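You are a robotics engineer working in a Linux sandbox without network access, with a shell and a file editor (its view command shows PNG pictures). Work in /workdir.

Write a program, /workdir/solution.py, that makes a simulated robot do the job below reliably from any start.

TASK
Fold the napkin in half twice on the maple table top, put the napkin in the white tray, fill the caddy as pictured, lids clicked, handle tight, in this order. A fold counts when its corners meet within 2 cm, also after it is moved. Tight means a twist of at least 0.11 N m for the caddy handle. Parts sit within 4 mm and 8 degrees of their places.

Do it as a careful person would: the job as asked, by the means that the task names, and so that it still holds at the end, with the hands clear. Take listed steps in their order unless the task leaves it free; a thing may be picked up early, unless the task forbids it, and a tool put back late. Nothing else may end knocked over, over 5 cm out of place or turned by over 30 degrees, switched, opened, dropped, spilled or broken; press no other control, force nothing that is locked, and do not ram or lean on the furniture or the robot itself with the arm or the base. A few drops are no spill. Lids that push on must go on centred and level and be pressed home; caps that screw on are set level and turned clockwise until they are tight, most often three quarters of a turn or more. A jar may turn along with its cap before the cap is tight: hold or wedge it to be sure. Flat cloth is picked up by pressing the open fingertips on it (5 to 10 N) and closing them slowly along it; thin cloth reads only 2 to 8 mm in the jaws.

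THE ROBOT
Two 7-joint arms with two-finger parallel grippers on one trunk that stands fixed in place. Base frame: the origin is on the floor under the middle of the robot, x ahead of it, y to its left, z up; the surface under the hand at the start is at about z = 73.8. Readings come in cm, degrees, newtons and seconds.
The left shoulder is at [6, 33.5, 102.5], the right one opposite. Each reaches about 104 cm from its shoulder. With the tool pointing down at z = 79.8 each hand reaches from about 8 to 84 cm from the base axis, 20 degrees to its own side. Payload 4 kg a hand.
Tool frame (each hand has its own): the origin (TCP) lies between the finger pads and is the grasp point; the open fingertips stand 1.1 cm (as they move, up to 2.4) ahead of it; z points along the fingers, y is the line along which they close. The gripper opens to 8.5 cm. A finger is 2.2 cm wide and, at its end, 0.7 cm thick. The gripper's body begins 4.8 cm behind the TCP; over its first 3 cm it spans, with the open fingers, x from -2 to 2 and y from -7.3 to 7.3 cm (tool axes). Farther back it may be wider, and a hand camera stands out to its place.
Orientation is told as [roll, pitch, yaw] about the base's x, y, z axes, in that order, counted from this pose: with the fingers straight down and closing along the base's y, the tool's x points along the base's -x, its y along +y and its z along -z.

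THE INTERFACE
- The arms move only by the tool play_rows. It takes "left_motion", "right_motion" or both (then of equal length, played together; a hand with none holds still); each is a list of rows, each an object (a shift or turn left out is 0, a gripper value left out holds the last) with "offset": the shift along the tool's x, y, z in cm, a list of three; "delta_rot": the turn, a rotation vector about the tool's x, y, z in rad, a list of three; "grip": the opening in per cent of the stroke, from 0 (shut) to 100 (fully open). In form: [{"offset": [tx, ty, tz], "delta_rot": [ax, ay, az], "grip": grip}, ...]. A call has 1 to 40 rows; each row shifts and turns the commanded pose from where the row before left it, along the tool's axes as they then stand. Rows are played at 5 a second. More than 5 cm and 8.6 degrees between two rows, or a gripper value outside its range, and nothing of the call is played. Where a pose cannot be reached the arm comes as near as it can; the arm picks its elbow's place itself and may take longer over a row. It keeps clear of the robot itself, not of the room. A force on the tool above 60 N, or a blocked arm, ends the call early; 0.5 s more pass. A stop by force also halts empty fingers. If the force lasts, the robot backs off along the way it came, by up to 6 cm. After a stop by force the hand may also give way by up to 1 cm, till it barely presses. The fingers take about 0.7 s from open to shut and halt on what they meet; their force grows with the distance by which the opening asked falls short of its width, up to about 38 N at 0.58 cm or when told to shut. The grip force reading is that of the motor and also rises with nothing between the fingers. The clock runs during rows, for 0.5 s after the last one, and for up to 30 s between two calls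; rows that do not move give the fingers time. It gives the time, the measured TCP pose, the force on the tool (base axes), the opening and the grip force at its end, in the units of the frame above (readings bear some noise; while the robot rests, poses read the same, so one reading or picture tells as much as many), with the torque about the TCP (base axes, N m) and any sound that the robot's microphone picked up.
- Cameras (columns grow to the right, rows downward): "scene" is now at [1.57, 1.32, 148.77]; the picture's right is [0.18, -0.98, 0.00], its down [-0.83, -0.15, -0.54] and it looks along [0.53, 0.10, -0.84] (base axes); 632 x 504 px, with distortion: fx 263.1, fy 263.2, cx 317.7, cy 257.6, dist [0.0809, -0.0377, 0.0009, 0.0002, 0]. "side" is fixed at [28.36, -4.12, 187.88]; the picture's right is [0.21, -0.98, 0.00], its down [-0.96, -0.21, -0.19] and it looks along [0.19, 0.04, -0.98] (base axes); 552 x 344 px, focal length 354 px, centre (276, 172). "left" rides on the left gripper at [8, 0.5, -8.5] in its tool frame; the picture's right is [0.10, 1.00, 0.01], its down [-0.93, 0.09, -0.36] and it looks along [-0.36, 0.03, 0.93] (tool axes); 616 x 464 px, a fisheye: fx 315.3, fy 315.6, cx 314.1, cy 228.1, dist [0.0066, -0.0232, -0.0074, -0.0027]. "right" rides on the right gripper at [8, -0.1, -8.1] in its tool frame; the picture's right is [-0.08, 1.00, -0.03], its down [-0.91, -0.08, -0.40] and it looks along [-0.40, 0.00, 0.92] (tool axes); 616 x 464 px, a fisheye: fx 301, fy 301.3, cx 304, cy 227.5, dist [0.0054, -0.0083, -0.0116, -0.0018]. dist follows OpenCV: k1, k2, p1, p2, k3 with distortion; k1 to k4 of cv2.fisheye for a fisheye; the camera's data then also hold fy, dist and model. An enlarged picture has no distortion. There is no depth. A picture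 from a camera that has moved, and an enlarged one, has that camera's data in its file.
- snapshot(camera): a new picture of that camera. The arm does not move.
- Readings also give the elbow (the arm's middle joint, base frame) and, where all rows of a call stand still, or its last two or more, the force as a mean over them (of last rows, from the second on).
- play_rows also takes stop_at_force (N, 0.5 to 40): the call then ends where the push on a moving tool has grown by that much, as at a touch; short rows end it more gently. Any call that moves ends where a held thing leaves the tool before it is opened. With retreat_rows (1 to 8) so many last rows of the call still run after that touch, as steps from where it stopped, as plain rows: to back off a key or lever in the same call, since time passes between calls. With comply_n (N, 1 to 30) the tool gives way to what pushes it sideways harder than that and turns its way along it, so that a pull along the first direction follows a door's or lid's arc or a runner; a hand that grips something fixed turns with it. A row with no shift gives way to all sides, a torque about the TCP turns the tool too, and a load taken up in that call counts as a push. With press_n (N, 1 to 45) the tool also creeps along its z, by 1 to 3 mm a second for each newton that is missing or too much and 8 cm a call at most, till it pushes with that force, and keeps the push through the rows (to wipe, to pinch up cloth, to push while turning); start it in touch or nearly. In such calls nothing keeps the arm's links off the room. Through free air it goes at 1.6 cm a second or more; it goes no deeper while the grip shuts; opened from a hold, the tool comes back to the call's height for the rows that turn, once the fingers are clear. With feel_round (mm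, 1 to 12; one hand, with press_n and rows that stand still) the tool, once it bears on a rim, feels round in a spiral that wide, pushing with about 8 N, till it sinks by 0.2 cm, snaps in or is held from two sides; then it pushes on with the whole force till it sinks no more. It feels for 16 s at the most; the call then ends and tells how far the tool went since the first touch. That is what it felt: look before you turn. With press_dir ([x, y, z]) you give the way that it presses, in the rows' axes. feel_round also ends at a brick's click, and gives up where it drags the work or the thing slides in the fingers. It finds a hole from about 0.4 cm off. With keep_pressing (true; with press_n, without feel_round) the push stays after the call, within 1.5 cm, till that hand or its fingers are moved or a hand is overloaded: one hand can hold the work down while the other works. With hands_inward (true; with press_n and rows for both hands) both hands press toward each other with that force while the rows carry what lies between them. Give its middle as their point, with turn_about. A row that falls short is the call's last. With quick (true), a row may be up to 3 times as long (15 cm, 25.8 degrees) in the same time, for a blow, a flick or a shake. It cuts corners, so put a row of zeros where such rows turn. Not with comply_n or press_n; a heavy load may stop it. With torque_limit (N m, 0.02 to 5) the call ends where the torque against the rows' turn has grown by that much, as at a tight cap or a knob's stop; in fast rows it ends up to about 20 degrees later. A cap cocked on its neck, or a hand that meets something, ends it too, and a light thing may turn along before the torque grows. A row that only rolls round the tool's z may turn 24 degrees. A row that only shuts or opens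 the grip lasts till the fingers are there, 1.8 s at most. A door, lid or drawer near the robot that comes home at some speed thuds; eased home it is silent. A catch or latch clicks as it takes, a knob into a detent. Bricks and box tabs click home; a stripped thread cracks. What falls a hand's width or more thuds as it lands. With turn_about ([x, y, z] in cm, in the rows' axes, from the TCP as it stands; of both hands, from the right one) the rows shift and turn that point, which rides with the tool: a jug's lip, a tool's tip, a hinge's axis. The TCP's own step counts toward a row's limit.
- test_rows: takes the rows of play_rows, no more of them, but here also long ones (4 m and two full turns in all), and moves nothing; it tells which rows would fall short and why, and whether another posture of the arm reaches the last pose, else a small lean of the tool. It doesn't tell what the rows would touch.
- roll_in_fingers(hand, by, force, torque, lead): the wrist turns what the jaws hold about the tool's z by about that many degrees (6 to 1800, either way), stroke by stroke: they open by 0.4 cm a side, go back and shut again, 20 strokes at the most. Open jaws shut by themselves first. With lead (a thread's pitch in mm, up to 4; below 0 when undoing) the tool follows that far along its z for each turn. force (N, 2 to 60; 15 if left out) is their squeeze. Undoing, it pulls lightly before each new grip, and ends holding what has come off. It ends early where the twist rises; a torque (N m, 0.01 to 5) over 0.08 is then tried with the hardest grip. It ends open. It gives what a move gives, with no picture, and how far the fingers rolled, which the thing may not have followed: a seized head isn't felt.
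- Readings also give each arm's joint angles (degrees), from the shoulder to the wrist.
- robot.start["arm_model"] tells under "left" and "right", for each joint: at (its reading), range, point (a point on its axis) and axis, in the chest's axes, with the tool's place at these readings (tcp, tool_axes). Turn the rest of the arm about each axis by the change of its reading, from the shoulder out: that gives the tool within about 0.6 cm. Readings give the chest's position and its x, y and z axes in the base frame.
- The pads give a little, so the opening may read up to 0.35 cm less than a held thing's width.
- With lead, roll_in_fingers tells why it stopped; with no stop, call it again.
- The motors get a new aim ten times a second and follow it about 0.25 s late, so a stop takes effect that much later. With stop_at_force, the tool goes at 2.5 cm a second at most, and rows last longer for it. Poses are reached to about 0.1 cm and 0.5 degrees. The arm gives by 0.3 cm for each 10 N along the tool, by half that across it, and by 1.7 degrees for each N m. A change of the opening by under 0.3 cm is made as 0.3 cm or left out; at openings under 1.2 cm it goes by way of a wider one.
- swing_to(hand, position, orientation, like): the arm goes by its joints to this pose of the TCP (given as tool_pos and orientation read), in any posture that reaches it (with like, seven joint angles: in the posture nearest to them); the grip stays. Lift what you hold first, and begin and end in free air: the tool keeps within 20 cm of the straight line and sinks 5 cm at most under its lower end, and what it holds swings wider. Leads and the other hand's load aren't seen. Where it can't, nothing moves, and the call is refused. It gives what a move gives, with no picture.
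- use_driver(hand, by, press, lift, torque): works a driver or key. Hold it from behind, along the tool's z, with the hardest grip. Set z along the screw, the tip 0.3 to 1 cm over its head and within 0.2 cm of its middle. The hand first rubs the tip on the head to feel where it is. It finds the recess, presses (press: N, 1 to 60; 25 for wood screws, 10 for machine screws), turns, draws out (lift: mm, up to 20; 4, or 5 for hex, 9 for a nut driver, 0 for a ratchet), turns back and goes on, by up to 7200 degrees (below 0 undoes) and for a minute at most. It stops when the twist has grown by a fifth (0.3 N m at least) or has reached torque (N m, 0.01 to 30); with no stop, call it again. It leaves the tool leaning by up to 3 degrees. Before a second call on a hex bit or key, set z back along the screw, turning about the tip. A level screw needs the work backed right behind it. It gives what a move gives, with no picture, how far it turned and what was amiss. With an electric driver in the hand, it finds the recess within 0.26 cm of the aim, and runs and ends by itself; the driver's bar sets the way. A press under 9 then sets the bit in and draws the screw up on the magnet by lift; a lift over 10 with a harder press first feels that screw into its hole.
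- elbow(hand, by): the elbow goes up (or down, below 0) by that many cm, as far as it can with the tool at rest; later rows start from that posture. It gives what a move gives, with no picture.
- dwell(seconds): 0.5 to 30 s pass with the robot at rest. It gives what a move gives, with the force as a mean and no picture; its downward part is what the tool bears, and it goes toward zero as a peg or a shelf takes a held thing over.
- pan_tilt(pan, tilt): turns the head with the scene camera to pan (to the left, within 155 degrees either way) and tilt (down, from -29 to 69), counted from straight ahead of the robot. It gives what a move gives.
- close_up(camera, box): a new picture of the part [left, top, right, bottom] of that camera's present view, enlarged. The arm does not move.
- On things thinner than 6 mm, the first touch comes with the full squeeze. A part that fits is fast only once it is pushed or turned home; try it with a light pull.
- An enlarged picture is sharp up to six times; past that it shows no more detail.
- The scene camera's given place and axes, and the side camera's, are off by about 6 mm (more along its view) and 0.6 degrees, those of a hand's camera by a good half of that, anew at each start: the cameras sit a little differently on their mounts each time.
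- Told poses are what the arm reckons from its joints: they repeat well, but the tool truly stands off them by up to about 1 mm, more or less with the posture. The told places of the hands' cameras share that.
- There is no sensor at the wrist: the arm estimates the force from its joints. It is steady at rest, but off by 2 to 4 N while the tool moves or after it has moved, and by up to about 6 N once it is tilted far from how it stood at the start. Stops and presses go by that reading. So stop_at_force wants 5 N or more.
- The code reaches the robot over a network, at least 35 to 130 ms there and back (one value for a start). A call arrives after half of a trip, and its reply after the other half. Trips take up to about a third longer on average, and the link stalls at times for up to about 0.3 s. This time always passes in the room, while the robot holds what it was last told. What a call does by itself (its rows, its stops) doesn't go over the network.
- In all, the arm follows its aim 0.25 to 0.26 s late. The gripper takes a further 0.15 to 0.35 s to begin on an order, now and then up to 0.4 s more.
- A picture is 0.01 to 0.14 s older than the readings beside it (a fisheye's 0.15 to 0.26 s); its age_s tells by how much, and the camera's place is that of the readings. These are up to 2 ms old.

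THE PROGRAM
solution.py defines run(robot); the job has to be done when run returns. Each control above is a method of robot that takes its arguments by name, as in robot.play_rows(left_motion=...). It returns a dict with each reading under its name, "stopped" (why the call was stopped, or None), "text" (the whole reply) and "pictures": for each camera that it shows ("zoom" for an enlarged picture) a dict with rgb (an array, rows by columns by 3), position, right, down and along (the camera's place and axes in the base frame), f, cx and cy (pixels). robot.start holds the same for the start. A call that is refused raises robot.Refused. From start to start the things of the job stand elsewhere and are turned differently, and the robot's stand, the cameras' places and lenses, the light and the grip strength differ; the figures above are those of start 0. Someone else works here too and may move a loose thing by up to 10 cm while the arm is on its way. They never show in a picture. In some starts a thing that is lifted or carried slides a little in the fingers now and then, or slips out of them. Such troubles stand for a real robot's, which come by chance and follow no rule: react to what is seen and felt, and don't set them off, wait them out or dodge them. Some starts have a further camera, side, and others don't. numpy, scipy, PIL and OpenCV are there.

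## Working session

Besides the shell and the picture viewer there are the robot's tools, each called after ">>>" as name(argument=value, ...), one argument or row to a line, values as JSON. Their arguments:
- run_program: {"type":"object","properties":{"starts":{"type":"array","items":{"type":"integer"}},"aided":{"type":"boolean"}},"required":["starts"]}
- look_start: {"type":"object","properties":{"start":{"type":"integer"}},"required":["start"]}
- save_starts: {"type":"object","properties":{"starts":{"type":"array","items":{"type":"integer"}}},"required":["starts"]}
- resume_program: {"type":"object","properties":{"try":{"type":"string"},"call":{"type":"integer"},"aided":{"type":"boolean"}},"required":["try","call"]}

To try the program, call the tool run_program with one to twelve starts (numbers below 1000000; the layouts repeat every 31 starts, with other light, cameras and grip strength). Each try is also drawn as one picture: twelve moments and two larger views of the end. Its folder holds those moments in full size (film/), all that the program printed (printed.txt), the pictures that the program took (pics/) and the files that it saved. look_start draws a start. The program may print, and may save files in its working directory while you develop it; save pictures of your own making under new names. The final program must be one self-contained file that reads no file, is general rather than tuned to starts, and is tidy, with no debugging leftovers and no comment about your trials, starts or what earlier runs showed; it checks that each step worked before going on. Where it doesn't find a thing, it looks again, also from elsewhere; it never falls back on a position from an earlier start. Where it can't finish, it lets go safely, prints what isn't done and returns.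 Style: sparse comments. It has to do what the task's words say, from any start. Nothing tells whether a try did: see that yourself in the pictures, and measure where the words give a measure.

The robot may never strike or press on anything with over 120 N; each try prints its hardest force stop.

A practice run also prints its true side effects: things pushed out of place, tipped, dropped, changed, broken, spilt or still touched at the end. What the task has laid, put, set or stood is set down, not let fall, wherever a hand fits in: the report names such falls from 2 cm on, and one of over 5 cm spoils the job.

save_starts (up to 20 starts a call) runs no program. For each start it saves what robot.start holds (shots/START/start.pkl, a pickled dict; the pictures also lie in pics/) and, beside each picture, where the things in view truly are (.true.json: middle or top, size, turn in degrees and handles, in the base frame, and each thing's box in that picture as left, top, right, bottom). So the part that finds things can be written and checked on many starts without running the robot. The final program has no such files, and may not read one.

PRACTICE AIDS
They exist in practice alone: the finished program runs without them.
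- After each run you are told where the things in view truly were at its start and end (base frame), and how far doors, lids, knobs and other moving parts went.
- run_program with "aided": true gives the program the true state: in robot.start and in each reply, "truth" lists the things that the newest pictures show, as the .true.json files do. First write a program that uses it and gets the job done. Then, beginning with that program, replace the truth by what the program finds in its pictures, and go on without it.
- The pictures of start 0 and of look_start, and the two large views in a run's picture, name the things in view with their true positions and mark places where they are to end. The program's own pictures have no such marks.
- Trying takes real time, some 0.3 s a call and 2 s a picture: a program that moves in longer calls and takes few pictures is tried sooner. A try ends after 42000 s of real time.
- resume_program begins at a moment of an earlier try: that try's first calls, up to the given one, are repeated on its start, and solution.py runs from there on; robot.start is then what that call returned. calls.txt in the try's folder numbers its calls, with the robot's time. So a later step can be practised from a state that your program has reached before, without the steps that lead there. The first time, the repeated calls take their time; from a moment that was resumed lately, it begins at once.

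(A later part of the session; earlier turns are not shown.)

```bash
cd /workdir && sed -n 1,420p src/i_napkin.py
```

```text
FREE_LENGTH, WHOLE_HEM = 26.4, 30.6
BACK_ARCH = [(18, 8.5), (13, 10.7), (10, 10.7), (7, 9.3), (3.5, 6.5), (0.3, 2.8), (0.3, 0.6), (-0.8, 0.6)]
SCOOP_GAP, STRIP_WIDTH, TRAIL_TURN = 6., 15.7, 85.
RUB = [(0, 0, 1.2), (0.4, 0, 1.8), (-0.4, -0.1, 2.3), (0.4, -0.2, 2.7), (-0.3, -0.1, 2.9), (0, 0.1, 2.9)]
ARCH = [(0.02, 3.8), (0.08, 6.8), (0.17, 9.3), (0.29, 11.2), (0.42, 12.2), (0.55, 12), (0.68, 10.4), (0.81, 7.8), (0.92, 4.8),
        (0.98, 2.6), (1, 1.4)]

Pinch = collections.namedtuple('Pinch', 'xy closing gap force anchored')
Hold = collections.namedtuple('Hold', 'worth pinch inward side', defaults=[0])
Takeup = collections.namedtuple('Takeup', 'cost pinches stances')
Track = collections.namedtuple('Track', 'cost poses lag')
Station = collections.namedtuple('Station', 'xy height yaw span pitch tilt slant')


class Missed(Trouble):
    """A pinch came up empty."""


class Slipped(Trouble):
    """A hand lost the cloth."""


def hand_room(first, second, gaps=(0, 0)):
    """The room between the two hands for each pairing of their poses."""
    a, b = (np.array([pos + hand_balls(gap)[:, :3] @ R.T for *_, pos, R in poses]) for poses, gap in zip((first, second), gaps))
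    radii = hand_balls(0)[:, 3]
    return (np.linalg.norm(a[:, None, :, None] - b[None, :, None], axis=-1) - radii - radii[:, None]).min((2, 3))


def crowding(arms, options, gaps, apart=15):
    """A cost for each pairing of the two arms' stances, for hands or forearms that come too near each other."""
    a, b = (np.array([np.linspace(arm.shoulder, pos - WRIST * R[:, 2], 16) for _, pos, R in stances])
            for arm, stances in zip(arms, options))
    forearms = np.linalg.norm(a[:, None, :, None] - b[None, :, None], axis=-1).min((2, 3))
    return 30 * np.maximum(0, 3 - hand_room(*options, gaps)) + 12 * np.maximum(0, apart - forearms)


def holds_cloth(arm):
    return 0.08 <= arm.gap < 2.5


def closing_rows(arm, pinch):
    """Rows that close the fingers slowly; an anchored pinch leaves the finger on its closing side in place."""
    count = max(1, int(arm.gap / 0.5))
    step = arm.axes.T @ at(way(pinch.closing), 0) * pinch.anchored * arm.gap / 2 / count
    gaps = np.linspace(min(arm.gap, STROKE), 0, count + 1)[1:]
    rows = [{'grip': 100 * gap / STROKE, 'offset': (step * bool(i) + [0.01 * (-1) ** i, 0, 0]).tolist()}
            for i, gap in enumerate([*gaps, 0.])]
    return [{}, *rows, {'grip': 0}]


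def extend(tracks, goals, speed):
    """Add equally many poses to each arm's track, up to its goal."""
    count = max(len(arm.path(*goal, tracks[arm][-1], speed)) for arm, goal in goals.items())
    for arm, goal in goals.items():
        tracks[arm] += arm.path(*goal, tracks[arm][-1], rows=count)


class Draper:
    """Pinches the cloth with one hand or both, carries it and lays it down.

    A station gives the point between the hands, the way they face, their distance, their forward lean,
    how much higher the left one is and what share they keep of the lean with which they pinched.
    """

    def __init__(self, site):
        self.site, self.bot = site, site.bot
        self.held, self.grips, self.leans, self.steady, self.blocked_at = {}, {}, {}, [], []
        self.station = self.stuck = None

    def pinch_stances(self, arm, pinch, spins, goal):
        site = self.site
        yaws, leans = tilted([pinch.closing + 90, pinch.closing - 90], range(-50, 51, 5))
        points = at(pinch.xy, site.table.z) + np.outer(1.1 * np.abs(tool(yaws, leans)[:, 2, 0]), UP)
        stances = []
        for cost, pos, R in site.stances(arm, points, tip_reach(pinch.gap), yaws, leans, pinch.gap, ['napkin']):
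            roll = np.abs(arm.roll_of(pos, R) + spins - wrap(arm.bearing(goal) - arm.bearing(pos, R))).max()
            stances.append(Stance(cost + 3 * max(0, roll - 135) + 2 * max(0, norm(goal - arm.shoulder[:2]) - 55), pos, R))
        return stances

    def plan(self, pinches, goal, spin=0.):
        """The best stances for these hands' pinches. Two hands are to end side by side at the goal, one turned by spin."""
        arms, turns = self.bot.arms, np.array([-45, TRAIL_TURN])
        if all(arm in pinches or arm in self.held for arm in arms):
            left, right = (pinches[arm].xy if arm in pinches else arm.tip[:2] for arm in arms)
            spin, turns = wrap(self.site.table.yaw + 90 - heading(left - right)), np.zeros(1)
        options = [self.pinch_stances(arm, pinches[arm], spin - arm.side * turns, goal) if arm in pinches
                   else [Stance(0, arm.pos, arm.axes)] for arm in arms]
        costs = np.add.outer(*([stance.cost for stance in stances] for stances in options))
        costs += crowding(arms, options, [pinches.get(arm, arm).gap for arm in arms])
        best = np.unravel_index(costs.argmin(), costs.shape)
        return Takeup(costs.min() + 2 * max(0, abs(spin) - 95) * (len(pinches) + len(self.held) - 1), pinches,
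                      {arm: stances[i] for arm, stances, i in zip(arms, options, best) if arm in pinches})

    def pleat(self, plan):
        """Press the fingertips on the cloth and close them slowly."""
        site = self.site
        for arm, (_, pos, R) in plan.stances.items():
            aside = 3 * arm.side * site.table.leftward * (len(plan.stances) - 1)
            site.travel(arm, arm.within_reach(pos + at(aside, 9), R), R, plan.pinches[arm].gap)
        for height in (6, 0.5):
            self.bot.move_both({arm: (pos + height * UP, R) for arm, (_, pos, R) in plan.stances.items()}, speed=1.5)
        force = max(pinch.force for pinch in plan.pinches.values())
        for _ in range(5):
            if not self.bot.play({arm: closing_rows(arm, pinch) for arm, pinch in plan.pinches.items()}, press_n=force):
                break

    def pinch(self, plan, facing=None):
        self.pleat(plan)
        self.hold(plan, facing)

    def hold(self, plan, facing=None):
        log('pinched', round(plan.cost), [(arm.name, self.site.table.local(p.xy).round(1).tolist(), arm.gap) for arm, p in plan.pinches.items()])  # DEV
        if not all(holds_cloth(arm) for arm in plan.stances):
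            self.let_go(plan.stances)
            raise Missed('the fingers did not catch the napkin')
        self.steady = list(self.held)
        self.take_station([*self.held, *plan.stances], facing)
        is_hem = np.hypot(self.station.span, self.station.tilt) < NAPKIN + 2
        self.held = {arm: turn(UP, 45 * arm.side * is_hem) @ self.grips[arm] for arm in self.steady}
        self.station, self.leans = self.station._replace(slant=1.), {}
        for arm in plan.stances:
            yaw, lean = yaw_and_lean(arm.axes)
            self.leans[arm] = lean * (len(plan.stances) == 1)
            axes = tool(yaw, lean - self.leans[arm])
            self.held[arm] = turn(UP, -self.station.yaw) @ axes
            self.grips[arm] = turn(UP, -(self.station.yaw + 45 * arm.side if facing is None else facing)) @ axes

    def take_station(self, arms, facing):
        tips = np.array([arm.tip for arm in self.bot.arms if arm in arms]) - self.site.table.z * UP
        middle, across = tips.mean(0), tips[0] - tips[-1]
        yaw = heading(across) - 90 if len(tips) == 2 else facing
        self.station = Station(middle[:2], middle[2], yaw, norm(across[:2]), 0., across[2], 0.)

    def check_hold(self):
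        empty = [arm for arm in self.held if not holds_cloth(arm)]
        if empty:
            log('slipped', [arm.name for arm in empty])  # DEV
            self.let_go(empty)
            raise Slipped('the napkin slipped out of the fingers')

    def pose(self, arm, station):
        """A hand's pose at a station. Hands that are close together lean apart."""
        site, outward = self.site, arm.side * way(station.yaw + 90)
        xy, posts = station.xy + station.span / 2 * outward, site.posts(['napkin'])
        below = posts[np.linalg.norm(posts[:, :2] - xy, axis=1) < posts[:, 2] + 1.8, 3]
        height = max([station.height + arm.side * station.tilt / 2, *below + 1.2])
        yaw = site.table.yaw if arm in self.steady else station.yaw
        pitches, banks = (np.ravel(v) for v in np.meshgrid(range(-60, 62, 2), range(-40, 41, 5)))
        swings = Rotation.from_euler('xyz', np.c_[banks, -pitches, np.full(len(banks), yaw)], degrees=True).as_matrix()
        yaws, leans = yaw_and_lean(swings @ self.held[arm])
        leans = leans + station.slant * self.leans.get(arm, 0)
        stances = site.stances(arm, at(xy, site.level(height)), tip_reach(0), yaws, leans, 0, ['napkin'])
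        costs = [stance.cost for stance in stances] + 1.5 * np.abs(pitches - station.pitch) + 2.5 * np.abs(banks)
        if len(self.held) == 2:
            costs += 5 * np.maximum(0, np.interp(station.span, [16, 24, 30], [25, 5, -40]) + leans @ outward)
        return stances[costs.argmin()][1:]

    def carry(self, *changes, speed=2.5):
        """Pass through stations, each given by what differs from the one before."""
        poses = {arm: [(arm.pos, arm.axes)] for arm in self.held}
        for change in changes:
            start, end = self.station, self.station._replace(**change)
            end = end._replace(yaw=start.yaw + wrap(end.yaw - start.yaw))
            legs = int(abs(end.yaw - start.yaw) / 15) + 1
            for share in np.arange(1, legs + 1) / legs:
                self.station = Station(*(a + share * (b - a) for a, b in zip(start, end)))
                extend(poses, {arm: self.pose(arm, self.station) for arm in self.held}, speed)
        if len(poses) == 2:
            self.keep_apart(poses)
        self.follow(poses)

    def keep_apart(self, tracks):
        """If the hands would meet on their way, the one that has held the cloth longer lets go."""
        room = np.diag(hand_room(*tracks.values()))
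        if room.min() < min(-1.1, room[0] - 0.5):
            log('hands would meet', room.round(1))  # DEV
            self.let_go(list(tracks)[:1])
            raise Slipped('the hands hold the napkin too close together')

    def follow(self, tracks):
        """Cloth that settles in the fingers can stop a move; it then goes on from where it is."""
        for _ in range(4):
            stopped = self.bot.play({arm: arm.rows(track[1:]) for arm, track in tracks.items()})
            self.check_hold()
            if not stopped or 'blocked' in stopped:
                break
            done = np.argmin(sum(np.array([norm(pos - arm.pos) for pos, _ in track]) for arm, track in tracks.items()))
            rest, tracks = tracks, {arm: [(arm.pos, arm.axes)] for arm in tracks}
            extend(tracks, {arm: track[done] for arm, track in rest.items()}, 2)
            tracks = {arm: track + rest[arm][done + 1:] for arm, track in tracks.items()}
        log('carried', [(arm.name, round(norm(arm.pos - t[-1][0]), 1), round(angle_between(arm.axes, t[-1][1]))) for arm, t in tracks.items()]) if any(norm(arm.pos - t[-1][0]) > 1.5 for arm, t in tracks.items()) else 0  # DEV
        amiss = {arm: max(norm(arm.pos - track[-1][0]), angle_between(arm.axes, track[-1][1]) / 9) for arm, track in tracks.items()}
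        if max(amiss.values()) > 5:
            self.take_station(self.held, self.station.yaw)
            self.stuck = max(tracks, key=lambda arm: angle_between(arm.axes, tracks[arm][-1][1]) + 3 * amiss[arm])
            raise Trouble('the arms cannot carry the napkin that way')

    def stretch(self, most):
        """Draw the left hand away until the resting right hand feels the cloth pull."""
        left, right = self.bot.arms
        apart, rest = unit(left.tip - right.tip), right.force
        for _ in range(10):
            pull, left_over = (right.force - rest) @ apart, most - norm(left.tip - right.tip)
            if pull > 0.6 or left_over < 0.2:
                break
            if left_over > 3:
                left.shift(apart * left_over, speed=0.3, stop_at_force=5)
            else:
                left.shift(apart * 0.3)
        log('stretched %.1f -> %.1f pull %.1f' % (self.station.span, norm(left.tip - right.tip), pull), _)  # DEV
        if pull > 2:
            left.shift(apart * (1 - pull) / 12)
        self.station = self.station._replace(xy=(left.tip + right.tip)[:2] / 2, span=norm((left.tip - right.tip)[:2]))

    def shake(self):
        """Swing the hanging cloth from side to side, which throws open its turned edges."""
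        swings = 8 * np.sin(np.arange(1, 17) * np.pi / 2)
        path = np.outer([*swings, 0, 0, 0], at(self.site.table.leftward, 0))
        self.bot.play({arm: arm.rows([(arm.pos + step, arm.axes) for step in path]) for arm in self.held}, quick=True)
        self.check_hold()

    def hang(self, side, length, depth=-5):
        """Lift the cloth and let it hang down before the table's front edge.

        A single hand turns the face that it has pinched toward the robot, so that this face comes to lie uppermost again.
        """
        table, start = self.site.table, self.station
        yaw = table.yaw - TRAIL_TURN * sum(arm.side for arm in self.held)
        low = max(start.height, 4 + abs(start.tilt) / 2)
        swung = bool(self.steady) * 0.6 * wrap(table.yaw - start.yaw)
        self.carry(dict(height=low, span=max(0, start.span - 0.3)), speed=1)
        apart = np.hypot(start.span, start.tilt)
        span = min(NAPKIN, max(self.station.span, min(24, apart - 1), apart - 4))
        near = table.spot(10, side)
        self.carry(dict(height=max(low, length / 2), yaw=start.yaw + swung, xy=0.6 * start.xy + 0.4 * near, tilt=0.7 * start.tilt,
                        pitch=0, slant=0.5 * start.slant),
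                   dict(height=length, yaw=yaw, xy=near, tilt=0, span=span, slant=0),
                   dict(height=length + 1, xy=table.spot(depth, side)))

    def drag_in(self, side, depth, height=4.5):
        """Draw the hanging cloth over the table's edge, which keeps its end from folding under."""
        table = self.site.table
        self.carry(dict(xy=table.spot(-5, side), height=height + 0.5))
        self.carry(dict(xy=table.spot(0, side), height=height, pitch=-10),
                   dict(xy=table.spot(6, side), height=height + 1, pitch=-25),
                   dict(xy=table.spot(depth, side), height=height, pitch=-30), speed=1.5)

    def drop_hem(self):
        """Loosen the grip, then open the outer fingers only, so that the hem falls over the table's edge."""
        bot, inward, gaps = self.bot, at(self.site.table.inward, 0), np.linspace(2, 4, 3)
        self.held = {}
        bot.play({arm: [{'grip': 16}] for arm in bot.arms})
        bot.play({arm: arm.rows([(arm.pos - inward * (gap - 1) / 2, arm.axes) for gap in gaps], gaps) for arm in bot.arms})
        bot.move_both({arm: (arm.within_reach(arm.pos + 8 * UP, arm.axes), None) for arm in bot.arms}, speed=2)

    def let_go(self, arms, ahead=0.):
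        arms = list(arms)
        self.held = {arm: axes for arm, axes in self.held.items() if arm not in arms}
        self.bot.play({arm: [{'grip': min(100, 35 + 12 * arm.gap)}, {}] for arm in arms})
        for step, speed in ((at(ahead * way(self.station.yaw if ahead else 0), 2), 1), (8 * UP, 2.5)):
            self.bot.move_both({arm: (arm.within_reach(arm.pos + step, arm.axes), None) for arm in arms}, speed=speed)
        self.site.park(*arms)
        if self.held:
            self.take_station(self.held, self.station.yaw)
        self.steady = []

    def unwind(self, side):
        """Keep the cloth in one hand only, and bring that arm into a fresh posture above the table."""
        site = self.site
        if len(self.held) == 2:
            self.let_go([self.stuck or self.bot.right])
        for arm in self.held:
            point, facing = at(site.table.spot(8, side), site.level(40)), site.table.yaw - TRAIL_TURN * arm.side
            site.unwind(arm, point, tool(arm.bearing(point) + 180))
            self.take_station([arm], facing)
            self.held[arm], self.steady = tool(yaw_and_lean(arm.axes)[0] - facing), []

    def lay_down(self):
        with contextlib.suppress(Trouble):
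            self.carry(dict(height=1.5), speed=1.5)
        if self.held:
            self.let_go(self.held, ahead=2.5)

    def slide(self, middle, spread, stops):
        """Press the open fingertips on the folded cloth and slide it through these places and turns."""
        site, options = self.site, []
        yaws, leans = tilted([spread + 90, spread - 90], range(-30, 31, 5))
        for arm in self.bot.arms:
            legs = [site.stances(arm, at(xy, site.level(0.9)), tip_reach(SCOOP_GAP), yaws + spin,
                                 leans @ turn(UP, -spin)[:2, :2], SCOOP_GAP, ['napkin']) for xy, spin in [(middle, 0), *stops]]
            for stances in zip(*legs):
                rolls = [arm.roll_of(pos, R) for _, pos, R in stances]
                options.append((sum(stance.cost for stance in stances) + 300 * (np.abs(np.diff(rolls)).max() > 180), arm, stances))
        cost, arm, ((_, pos, R), *stances) = min(options, key=lambda option: option[0])
        log('slide', arm.name, round(cost))  # DEV
        site.park(arm.other)
        site.travel(arm, arm.within_reach(pos + 5 * UP, R), R, SCOOP_GAP)
        arm.move(pos, R, speed=1)
        tracks = {arm: [(pos, R)]}
        for stance in stances:
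            extend(tracks, {arm: stance[1:]}, 0.8)
        arm.play([{}] * 7 + arm.rows(tracks[arm]) + [{}] * 2, press_n=8)
        arm.move(arm.within_reach(arm.pos + 6 * UP, arm.axes), speed=1.5)


class Overhang:
    """Corners of the folded napkin that hang over the table's edge, where a hand can take them all by their faces.

    Places on the cloth are told from these corners: along the hem that runs by the table's edge, and across it.
    """

    def __init__(self, draper, arm, corner, facing):
        self.draper, self.site, self.bot = draper, draper.site, draper.bot
        self.arm, self.corner, self.yaw = arm, corner, facing - 90 * arm.side
        self.frame = np.array([way(self.yaw), way(facing)])

    def stance(self):
        """The pose that has the lower finger beneath the corners."""
        arm, table = self.arm, self.site.table
        start = self.corner + self.BITE * self.frame[0]
        spot = start - self.frame[1] * (table.local(start)[0] + 1.8) / (self.frame[1] @ table.inward)
        splay, lean, roll = np.array(list(itertools.product(range(5, 31, 5), range(50, 76, 5), range(-20, 31, 10)))).T
        headings = table.yaw + arm.side * (splay - 90)
        yaws, leans = headings - arm.side * (90 + roll), (way(headings) * lean).T
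        points = at(spot, table.z - 3.1) + arm.side * SCOOP_GAP / 2 * tool(yaws, leans)[..., 1]
        stances = self.site.stances(arm, points, tip_reach(SCOOP_GAP), yaws, leans, SCOOP_GAP, ['napkin'], way(headings).T * 58)
        starts = np.array([self.run_up(pos, R) for _, pos, R in stances])
        room = self.site.clearance(starts, tool(yaws, leans), SCOOP_GAP, ['napkin'])
        crouch = np.array([[CROUCH - arm.stretch(p + 4 * UP, R) for p in (pos, start)] for (_, pos, R), start in zip(stances, starts)])
        costs = [stance.cost for stance in stances] + np.maximum(0, crouch) @ (80, 30)
        costs += 0.3 * (splay + np.abs(roll)) + 80 * np.maximum(0, 0.5 - room) + 20 * np.maximum(0, STAND_FRONT + 7 - starts[:, 0])
        return stances[costs.argmin()]._replace(cost=costs.min())

    @staticmethod
    def run_up(pos, R):
        return pos - at(6 * unit(R[:2, 2]), 0)

    def footprint(self):
        return self.corner + list(itertools.product(np.linspace(0, self.LENGTH, 17), range(0, 17, 2))) @ self.frame

    def cost(self):
        cramp = max(0, 2.5 - self.site.room_at(self.footprint(), ['napkin']).min())
        return self.stance().cost + 25 * cramp + 15 * sum(max(0, 5 - norm(self.corner - xy)) for xy in self.draper.blocked_at)

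    def claims(self):
        """The room that the hand and the cloth need here, as balls."""
        (_, pos, R), hand = self.stance(), hand_balls(SCOOP_GAP)
        return np.vstack([np.c_[origin + hand[:, :3] @ R.T, hand[:, 3] + 1] for origin in (pos, self.run_up(pos, R))]
                         + [(*xy, self.site.table.z, 2.) for xy in self.footprint()])

    def reach_beneath(self, pos, R):
        arm, site, before = self.arm, self.site, self.run_up(pos, R)
        poses = site.route(arm, before + 4.5 * UP, R, SCOOP_GAP)
        arm.play(arm.rows(poses[:len(poses) // 2 + 1], SCOOP_GAP))
        arm.raise_elbow()
        site.travel(arm, before + 4.5 * UP, R, SCOOP_GAP)
        arm.move(before, R, speed=2, settle=2)
        if all(arm.move(pos, R, speed=1, stop_at_force=force) for force in (10, 15, 20)) or norm(arm.pos - pos) > 0.8:
            arm.move(before, R, speed=1)
            arm.move(before + 4.5 * UP, R)
            raise Trouble('the hand met something on its way beneath the corners')

    def take(self):
        """Lift the corners on the lower finger, rubbing along the hem so that they flatten on it, and close."""
        arm, site = self.arm, self.site
        _, pos, R = self.stance()
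        try:
            self.reach_beneath(pos, R)
        except Trouble:
            self.draper.blocked_at.append(self.corner)
            raise
        track = {arm: [(pos, R)]}
        for ahead, inward, up in RUB:
            extend(track, {arm: (pos + at(ahead * self.frame[0] + inward * site.table.inward, up), R)}, 0.6)
        arm.play(arm.rows(track[arm]))
        corners(site, 'beneath')  # DEV
        gaps = np.linspace(SCOOP_GAP, 0, 9)
        poses = [(arm.pos - R @ [0, arm.side * (SCOOP_GAP - gap) / 2, tip_reach(gap) - tip_reach(SCOOP_GAP)], R) for gap in gaps]
        arm.play(arm.rows(poses, [*gaps[1:], 0]) + [{'grip': 0}])
        corners(site, 'taken %.1f,%.1f,%.1f:' % (*site.table.local(arm.tip), arm.tip[2] - site.table.z))  # DEV
        if not self.THICKNESS < arm.gap < 2.5:
            self.release([arm])
            raise Missed('the fingers did not catch all of the overhanging corners')
        arm.shift(1.2 * UP, speed=0.6)

    def release(self, arms):
        """Draw the fingers off the cloth's end, which then falls forward."""
        self.draper.held = {}
        self.bot.play({arm: [{'grip': min(100, 15 + 12 * arm.gap)}] for arm in arms})
        tracks = {arm: arm.path(arm.within_reach(arm.pos - 4 * arm.axes[:, 2], arm.axes), rows=6) for arm in arms}
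        self.bot.play({arm: arm.rows(track, np.linspace(2, 4.5, 6)) for arm, track in tracks.items()})
        self.bot.move_both({arm: (arm.within_reach(arm.pos + 6 * UP, arm.axes), None) for arm in arms})


class Turner(Overhang):
    """Turns the overhanging end of the once folded napkin over onto the other end."""

    LENGTH, THICKNESS, SKEW, OVERHANG, BITE = NAPKIN, 0.175, 9., 2.9, 2.3
    LEAN, SHORT = 50., (3.8, 3.0)

    def side_hems(self):
        """Where the side hems pass while the first fold is made."""
        return self.corner + list(itertools.product((0, NAPKIN), range(0, 31, 2))) @ np.array([self.frame[0], self.site.table.inward])

    def cost(self):
        ends = {self.arm: (NAPKIN - 3, 1), self.arm.other: (NAPKIN - 4, STRIP_WIDTH)}
        far = sum(max(0, norm(self.corner + end @ self.frame - arm.shoulder[:2]) - 66) for arm, end in ends.items())
        tight = max(0, 2 - self.site.room_at(self.side_hems(), ['napkin', 'tray', 'caddy']).min())
        pinch, goal = self.crease_hold()
        hold = min(stance.cost for stance in self.draper.pinch_stances(self.arm.other, pinch, np.zeros(1), goal))
        return super().cost() + hold + 2 * far + 40 * tight

    def claims(self):
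        return np.vstack([super().claims()] + [(*xy, self.site.table.z, 2.) for xy in self.side_hems()])

    def crease_hold(self):
        pinch = Pinch(self.corner + (1.75, STRIP_WIDTH - 0.8) @ self.frame, self.yaw, 4.7, 10, True)
```

```bash
cd /workdir && sed -n 420,990p src/i_napkin.py | head -290
```

```text
        pinch = Pinch(self.corner + (1.75, STRIP_WIDTH - 0.8) @ self.frame, self.yaw, 4.7, 10, True)
        return pinch, pinch.xy + 26 * self.frame[0]

    def carry(self, goals):
        """Move both hands' fingertips over an arch to their goals, leaning back more and more."""
        site, arms = self.site, self.bot.arms
        tracks = {arm: [(arm.pos, arm.axes)] for arm in arms}
        tweaks = np.array(list(itertools.product(range(-15, 16, 5), repeat=2)))
        for share, height in ARCH:
            options, costs = [], []
            for arm in arms:
                yaw, lean = yaw_and_lean(arm.axes)
                tip = at(arm.tip[:2] + share * (goals[arm] - arm.tip[:2]), site.level(height))
                yaws = np.full(len(tweaks), yaw + min(1, 2 * share) * wrap(self.yaw + 90 - yaw, 180))
                lean = lean + share * (((-40, 15) if arm is self.arm else (-self.LEAN, 0)) @ self.frame - lean)
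                leans = yaw_and_lean(tracks[arm][-1][1])[1] + tweaks
                options.append(site.stances(arm, tip, tip_reach(0), yaws, leans, 3 * share, ['napkin'], lean))
                costs.append([stance.cost for stance in options[-1]])
            costs = np.add.outer(*costs) + crowding(arms, options, (0, 0), 0)
            best = np.unravel_index(costs.argmin(), costs.shape)
            extend(tracks, {arm: stances[i][1:] for arm, stances, i in zip(arms, options, best)}, 1.8)
        log('arc', round(costs.min()), [(self.frame @ yaw_and_lean(t[-1][1])[1]).round().tolist() for t in tracks.values()])  # DEV
        self.draper.follow(tracks)

    def turn_over(self, target):
        arm, other = self.arm, self.arm.other
        self.take()
        bites = {arm: (-self.SHORT[0], (arm.tip[:2] - self.corner) @ self.frame[1] + 0.6), other: (-self.SHORT[1], STRIP_WIDTH - 0.2)}
        arm.shift(at(1.1 * self.frame[1], 0))
        try:
            pinch, goal = self.crease_hold()
            self.draper.pleat(self.draper.plan({other: pinch}, goal))
            log('pull'); self.site.look_at_cloth(self.corner + (NAPKIN / 2, 8) @ self.frame); snapshot(self.site)  # DEV
            self.draper.held = dict.fromkeys(self.bot.arms, TOOL_DOWN)
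            self.draper.check_hold()
            self.carry({hand: target + bite @ self.frame for hand, bite in bites.items()})
            corners(self.site, 'over')  # DEV
        finally:
            self.release([hand for hand in self.bot.arms if hand.gap < 2.5])


class Tower(Overhang):
    """Tows the twice folded napkin by its four corners over the rim into the tray.

    It follows like a trailer whose axle lies a little behind its middle.
    """

    LENGTH, THICKNESS, SKEW, OVERHANG, BITE = NAPKIN / 2, 0.255, 25., 3.7, 2.8
    MIDDLE, AXLE = 11.3, 16.

    def bends(self, first, last, way_in):
        """The corners' places and headings along two arcs of these radii and the line that joins them, or None."""
        facing = self.yaw - 135
        hubs = self.corner - spun((self.AXLE, first), facing), self.site.tray.xy - spun((self.AXLE - self.MIDDLE, last), way_in)
        slant = (last - first) / norm(hubs[1] - hubs[0])
        if abs(slant) > 1:
            return None
        straight = facing - (facing - heading(hubs[1] - hubs[0]) - np.degrees(np.arcsin(slant))) % 360
        yaws = np.linspace(facing, straight, 9), np.linspace(straight, straight - (straight - way_in) % np.copysign(360, last), 9)
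        arcs = [hub + spun((self.AXLE, radius), arc).T for hub, radius, arc in zip(hubs, (first, last), yaws)]
        spots = np.vstack(arcs)
        walked = np.r_[0, np.cumsum(np.linalg.norm(np.diff(spots, axis=0), axis=1))]
        steps = np.linspace(0, walked[-1], int(walked[-1] / 2))
        return np.array([np.interp(steps, walked, values) for values in (*spots.T, np.hstack(yaws))]).T

    def outlines(self, poses):
        """Points round the napkin at each pose; the first four lie on its leading edges."""
        offsets = self.MIDDLE * np.array([(-1, 1), (-1, -1), (-0.6, 0.6), (-0.6, -0.6), (-1.5, 0.5), (-1.5, -0.5), (-2, 0), (0, 0)])
        return np.stack([poses[:, :2] + spun(offset, poses[:, 2]).T for offset in offsets], 1)

    def snags(self, poses):
        """A cost for edges that would tuck under: they may meet nothing but the tray, and that only after the corners."""
        site, outlines = self.site, self.outlines(poses)
        outside = np.cumsum(site.in_tray(poses[:, :2], -0.5)) == 0
        room = min(site.room_at(outlines, ['napkin', 'tray']).min(), site.room_at(outlines[outside, :4], ['napkin']).min(initial=9))
        overhang = -site.table.local(outlines)[..., 0].min()
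        return 40 * max(0, 1.5 - room) + 4 * max(0, 4 - room) + 8 * max(0, overhang - 4)

    def landing(self, grip, pose):
        """The cost of holding the corners at a pose, and how far the hand then best lags behind their turn."""
        (yaw, lean), options = yaw_and_lean(grip), []
        tip = at(pose[:2] - 3 * way(pose[2]), self.site.level(1.8))
        for lag in range(0, 91, 30):
            spin = pose[2] - self.yaw + 135 + lag
            leans = np.outer(np.arange(-35, 46, 10), way(heading(lean) + spin))
            stance = self.site.stance(self.arm, tip, tip_reach(0), np.full(len(leans), yaw + spin), leans, 3., ['napkin'], leans[-1])
            options.append((stance.cost + 0.5 * lag, lag))
        return min(options)

    def track(self):
        tracks, grip = [], self.stance().axes
        for way_in in self.site.tray.yaw + np.arange(45, 360, 90):
            strain, lag = self.landing(grip, at(self.site.tray.xy + self.MIDDLE * way(way_in), way_in))
            for first, last in itertools.product((1, 4, 8), (-22, -14, 14, 22)):
                poses = self.bends(first, last, way_in)
                if poses is not None:
                    effort = 1.5 * len(poses) + 0.2 * np.abs(np.diff(poses[:, 2])).sum() + 10 / first + 200 / abs(last)
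                    tracks.append(Track(strain + effort + self.snags(poses), poses, lag))
        return min(tracks, key=lambda track: track.cost)

    def cost(self):
        return super().cost() + self.track.cost

    def claims(self):
        return np.vstack([super().claims()] + [(*xy, self.site.table.z, 2.) for xy in np.vstack(self.outlines(self.track.poses))])

    def tow(self):
        arm, draper, (_, poses, lag) = self.arm, self.draper, self.track
        self.take()
        yaw, lean = yaw_and_lean(arm.axes)
        draper.take_station([arm], heading(-lean))
        draper.station = draper.station._replace(pitch=-norm(lean))
        draper.held, draper.steady = {arm: tool(yaw - draper.station.yaw)}, []
        spins = poses[:, 2] - poses[0, 2]
        spots = poses[:, :2] + spun(arm.tip[:2] - self.corner, spins).T
        raised = np.minimum(1, np.cumsum(self.site.in_tray(spots, 7.)) / 2)
        yaws = draper.station.yaw + spins + lag * np.cumsum(raised) / raised.sum()
        log('track', round(_), lag, self.site.table.local(spots[[0, len(spots) // 2, -1]]).round().tolist(), spins[[len(spots) // 2, -1]].round())  # DEV
        try:
            self.pursue(spots, yaws, 15 * raised - 60, np.r_[raised[:-2], 0.6, 0.2])
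        finally:
            self.release([arm])

    def pursue(self, spots, yaws, pitches, raised):
        """Pass along the track and watch the tray. If it moves, follow it, and higher, in case the cloth has caught its rim."""
        site, tray, done, rise = self.site, self.site.tray, 0, 2.7
        for _ in range(16):
            stations = [dict(xy=xy, yaw=yaw, pitch=pitch, height=1.3 + rise * up)
                        for xy, yaw, pitch, up in zip(spots, yaws, pitches, raised)]
            self.draper.carry(*stations[done:done + 3], speed=1.2)
            done += 3
            site.look_at_tray()
            in_hand(site, self.arm)  # DEV
            if norm(site.tray.xy - tray.xy) > 1.5:
                log('tray moved', site.tray.xy - tray.xy, done, len(spots))  # DEV
                spots, tray, rise = spots + site.tray.xy - tray.xy, site.tray, min(rise + 2, 7)
                done = min(np.linalg.norm(spots - self.arm.tip[:2], axis=1).argmin() + 2, len(spots) - 1)
            if done >= len(spots):
                break


class Folder:
    """Spreads the napkin, folds it twice and lays it in the tray."""

    def __init__(self, picker):
        self.picker, self.site, self.draper = picker, picker.site, Draper(picker.site)
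        self.hidden, self.moved = self.site.cloth.spots[::40], set()
        self.misses, self.merits, self.hems_taken = [], dict.fromkeys(self.site.bot.arms, 0), 0
        self.folds, self.place, self.corners_toward = 0, None, 0.
        self.claims = self.claim_room()

    def lane(self):
        """How far from the table's end the spread napkin best fits between the caddy and the tray."""
        site, table = self.site, self.site.table
        posts = site.posts(['napkin', *site.parts])
        depth, side = table.local(posts).T
        middles = np.arange(table.local(site.caddy.xy)[1], table.local(site.tray.xy)[1], 0.5)
        overlap = np.maximum(0, NAPKIN / 2 + 2.5 + posts[:, 2] - np.abs(side - middles[:, None]))
        weights = np.interp(depth, [14, 19, 32, 38], [7, 1, 0.6, 0])
        return middles[np.argmin((overlap * weights).max(1) - 0.001 * middles)]

    def intrusion(self, name, spots, claims):
        """How far a part at each of these spots reaches into the lane or into claimed room."""
        kind, (depth, side) = KINDS[name[0]], self.site.table.local(spots).T
        aside = np.linalg.norm(np.array(spots)[:, None, :2] - claims[:, :2], axis=2) - kind.radius
        apart = np.hypot(np.maximum(0, aside), np.maximum(0, claims[:, 2] - self.site.level(kind.height)))
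        return np.maximum((claims[:, 3] - apart).max(1), np.minimum(side - self.lane() + NAPKIN / 2 + 4, 40 - depth))

    def strays(self, claims):
        """The parts that lie in the way."""
        return [name for name, part in self.site.parts.items() if self.intrusion(name, part_posts(name, part), claims).max() > 0]

    def claim_room(self):
        """The room for taking up overhanging corners, where that is easy and few parts have to make way."""
        cleared = copy.copy(self.site)
        cleared.parts = {}
        return np.vstack([self.place_for(kind, Draper(cleared), lambda place: 12 * len(self.strays(place.claims()))).claims()
                          for kind in (Turner, Tower)])

    def put_aside(self, name):
        def wanted(spots):
            margin = 2.5 if name[0] == 'shaker' else 1
            return -20 * np.maximum(0, self.intrusion(name, spots, self.claims) + margin) - 0.05 * self.site.table.local(spots)[:, 1]

        self.moved.add(name)
        self.picker.move(name, *self.picker.free_spot(name, wanted))

    def effort(self, name):
        """How hard a part is to grip; a low one with cloth close round it may be half covered."""
        part, cloth = self.site.parts[name], self.site.cloth
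        around = np.sum(np.linalg.norm(cloth.spots - part.xy, axis=1) < 3.5) * cloth.cell ** 2
        return min(grip.cost for grip in self.picker.grips(name, part)) + 15 * around * (name[0] != 'shaker')

    def clear_lane(self):
        """Move the parts aside that can be gripped; true when none is left in the way or hidden."""
        if self.picker.name:
            self.picker.recover()
        while self.moved:
            with contextlib.suppress(Trouble):
                name = self.moved.pop()
                self.site.state_of(name) or self.picker.search(name)
        if len(self.site.parts) == 2 * len(WELLS) + 1:
            self.hidden = self.hidden[:0]
        for _ in range(12):
            costs = {name: self.effort(name) for name in self.strays(self.claims)}
            log('strays', {title(n): round(c) for n, c in costs.items()}) if costs else 0  # DEV
            if not costs or min(costs.values()) > 70:
                break
            try:
                self.picker.persist(self.put_aside, min(costs, key=costs.get), tries=2)
            except Trouble:
                self.picker.recover()
                return False
        log('parts', len(self.site.parts), len(self.hidden)) if len(self.site.parts) < 9 else 0  # DEV
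        return not self.strays(self.claims) and len(self.hidden) < 8

    def is_free(self, spots):
        site = self.site
        by_rim = site.in_tray(spots, 0.) & ~site.in_tray(spots, -5.)
        return (site.room_at(spots, ['napkin']) > 0.8) & ~by_rim & (site.table.local(spots)[:, 0] > 2.4)

    def tips(self):
        """Pinches across the cloth's outermost points, the thinnest being worth the most."""
        cloth, tips = self.site.cloth, []
        spots = cloth.footprint()[::5]
        free = spots[self.is_free(spots)]
        for end in free[np.unique(np.argmax(free @ way(np.arange(0, 360, 15)), axis=0))] if len(free) else []:
            xy = free[np.linalg.norm(free - end, axis=1) < 5.5].mean(0)
            area = 5 * cloth.cell ** 2 * np.sum(np.linalg.norm(spots - end, axis=1) < 6)
            if all(norm(xy - other.pinch.xy) > 1 for other in tips):
                tips.append(Hold(35 - area, Pinch(xy, heading(end - xy) + 90, 5.4, 14, False), heading(xy - end)))
        return tips

    def hem_holds(self):
        border = self.site.cloth.border
        plainness = ndimage.minimum_filter1d(border.plainness, 3, mode='wrap')
        return [Hold(30 * plain - 5, Pinch(xy + 0.85 * way(yaw + 90), yaw, 5.6, 14, False), yaw + 90)
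                for xy, yaw, plain in zip(border.xy, border.yaw, plainness) if plain > 0.55]

    def corner_hold(self, corner, edge, slant=0):
        """A pinch on one of a corner's hems, far enough from the corner to leave that uncreased."""
        border, toward, side = self.site.cloth.border, corner.yaw + 90 * edge, 2 * edge - 1
        xy = corner.xy + spun((5.95, -0.85 * side), toward) - 2.35 * way(toward + side * slant)
        plainness = border.plainness[np.linalg.norm(border.xy - xy - 0.5 * way(toward), axis=1).argmin()]
        return Hold(20 + 60 * plainness - slant, Pinch(xy, toward + side * slant, 4.7, 14, True), corner.yaw + 45, side)

    def ply_holds(self):
        """Light pinches well inside the cloth, which take its upper ply alone and so undo a fold."""
        spots = self.site.cloth.inner_spots()
        return [Hold(150 if self.folds else -100, Pinch(spots[np.argmax(spots @ way(yaw))], yaw + 45, 4.5, 7, False), yaw + 180)
                for yaw in self.site.table.yaw + np.array([135, -135])]

    def holds(self, arm):
        """Where a hand pinches next: best at a corner next to the one that is held, else at the cloth's trailing end.

        The cloth only hangs flat if each hand has the hem that is to be its side hem.
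        """
        site, holds = self.site, self.tips() + self.hem_holds() + self.ply_holds()
        holder = arm.other if arm.other in self.draper.held else None
        for corner, edge in itertools.product(site.cloth.corners, (0, 1)):
            hold = self.corner_hold(corner, edge)
            gain = 20 if hold.side == arm.side else -40
            if holder and hold.side == arm.side:
                gain += np.interp(norm(holder.tip - at(corner.xy, site.table.z)), [16, 24, 30], [0, 40, 70])
            holds.append(hold._replace(worth=hold.worth + gain))
        spots = np.array([hold.pinch.xy for hold in holds])
        flaws = sum(60 * (np.linalg.norm(spots - miss, axis=1) < 2.5) for miss in self.misses) + 400 * ~self.is_free(spots)
        if holder:
            apart = np.linalg.norm(spots - holder.tip[:2], axis=1)
            too_near = (apart < 15) | ((holder.tip[:2] - spots) @ site.table.inward < 0)
            flaws = flaws + 2.5 * site.table.local(spots)[:, 0] + np.abs(apart - 27) + 500 * too_near
        return sorted((hold._replace(worth=hold.worth - flaw) for hold, flaw in zip(holds, flaws)), key=lambda hold: -hold.worth)

    def plan(self, left, right):
        return self.draper.plan(dict(zip(self.site.bot.arms, (left, right))), self.site.table.spot(8, self.lane()))

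    def take_corner(self):
        """Pinch the napkin with a free hand; false if it offers no hold."""
        site, draper, goal = self.site, self.draper, self.site.table.spot(8, self.lane())
        holder, self.misses = next(iter(draper.held), None), []
        for harder in (0, 3, 3, 4):
            options = []
            for arm, hold in [(arm, hold) for arm in site.bot.arms if arm is not holder for hold in self.holds(arm)]:
                if all(-hold.worth < option[0] for option in options):
                    spin = wrap(site.table.yaw + 180 - hold.inward) + 90 * arm.side
                    plan = draper.plan({arm: hold.pinch._replace(force=hold.pinch.force + harder)}, goal, spin)
                    options.append((plan.cost - hold.worth, arm, plan, hold))
            cost, arm, plan, hold = min(options, key=lambda option: option[0], default=[np.inf] * 4)
            if cost > 250:
```

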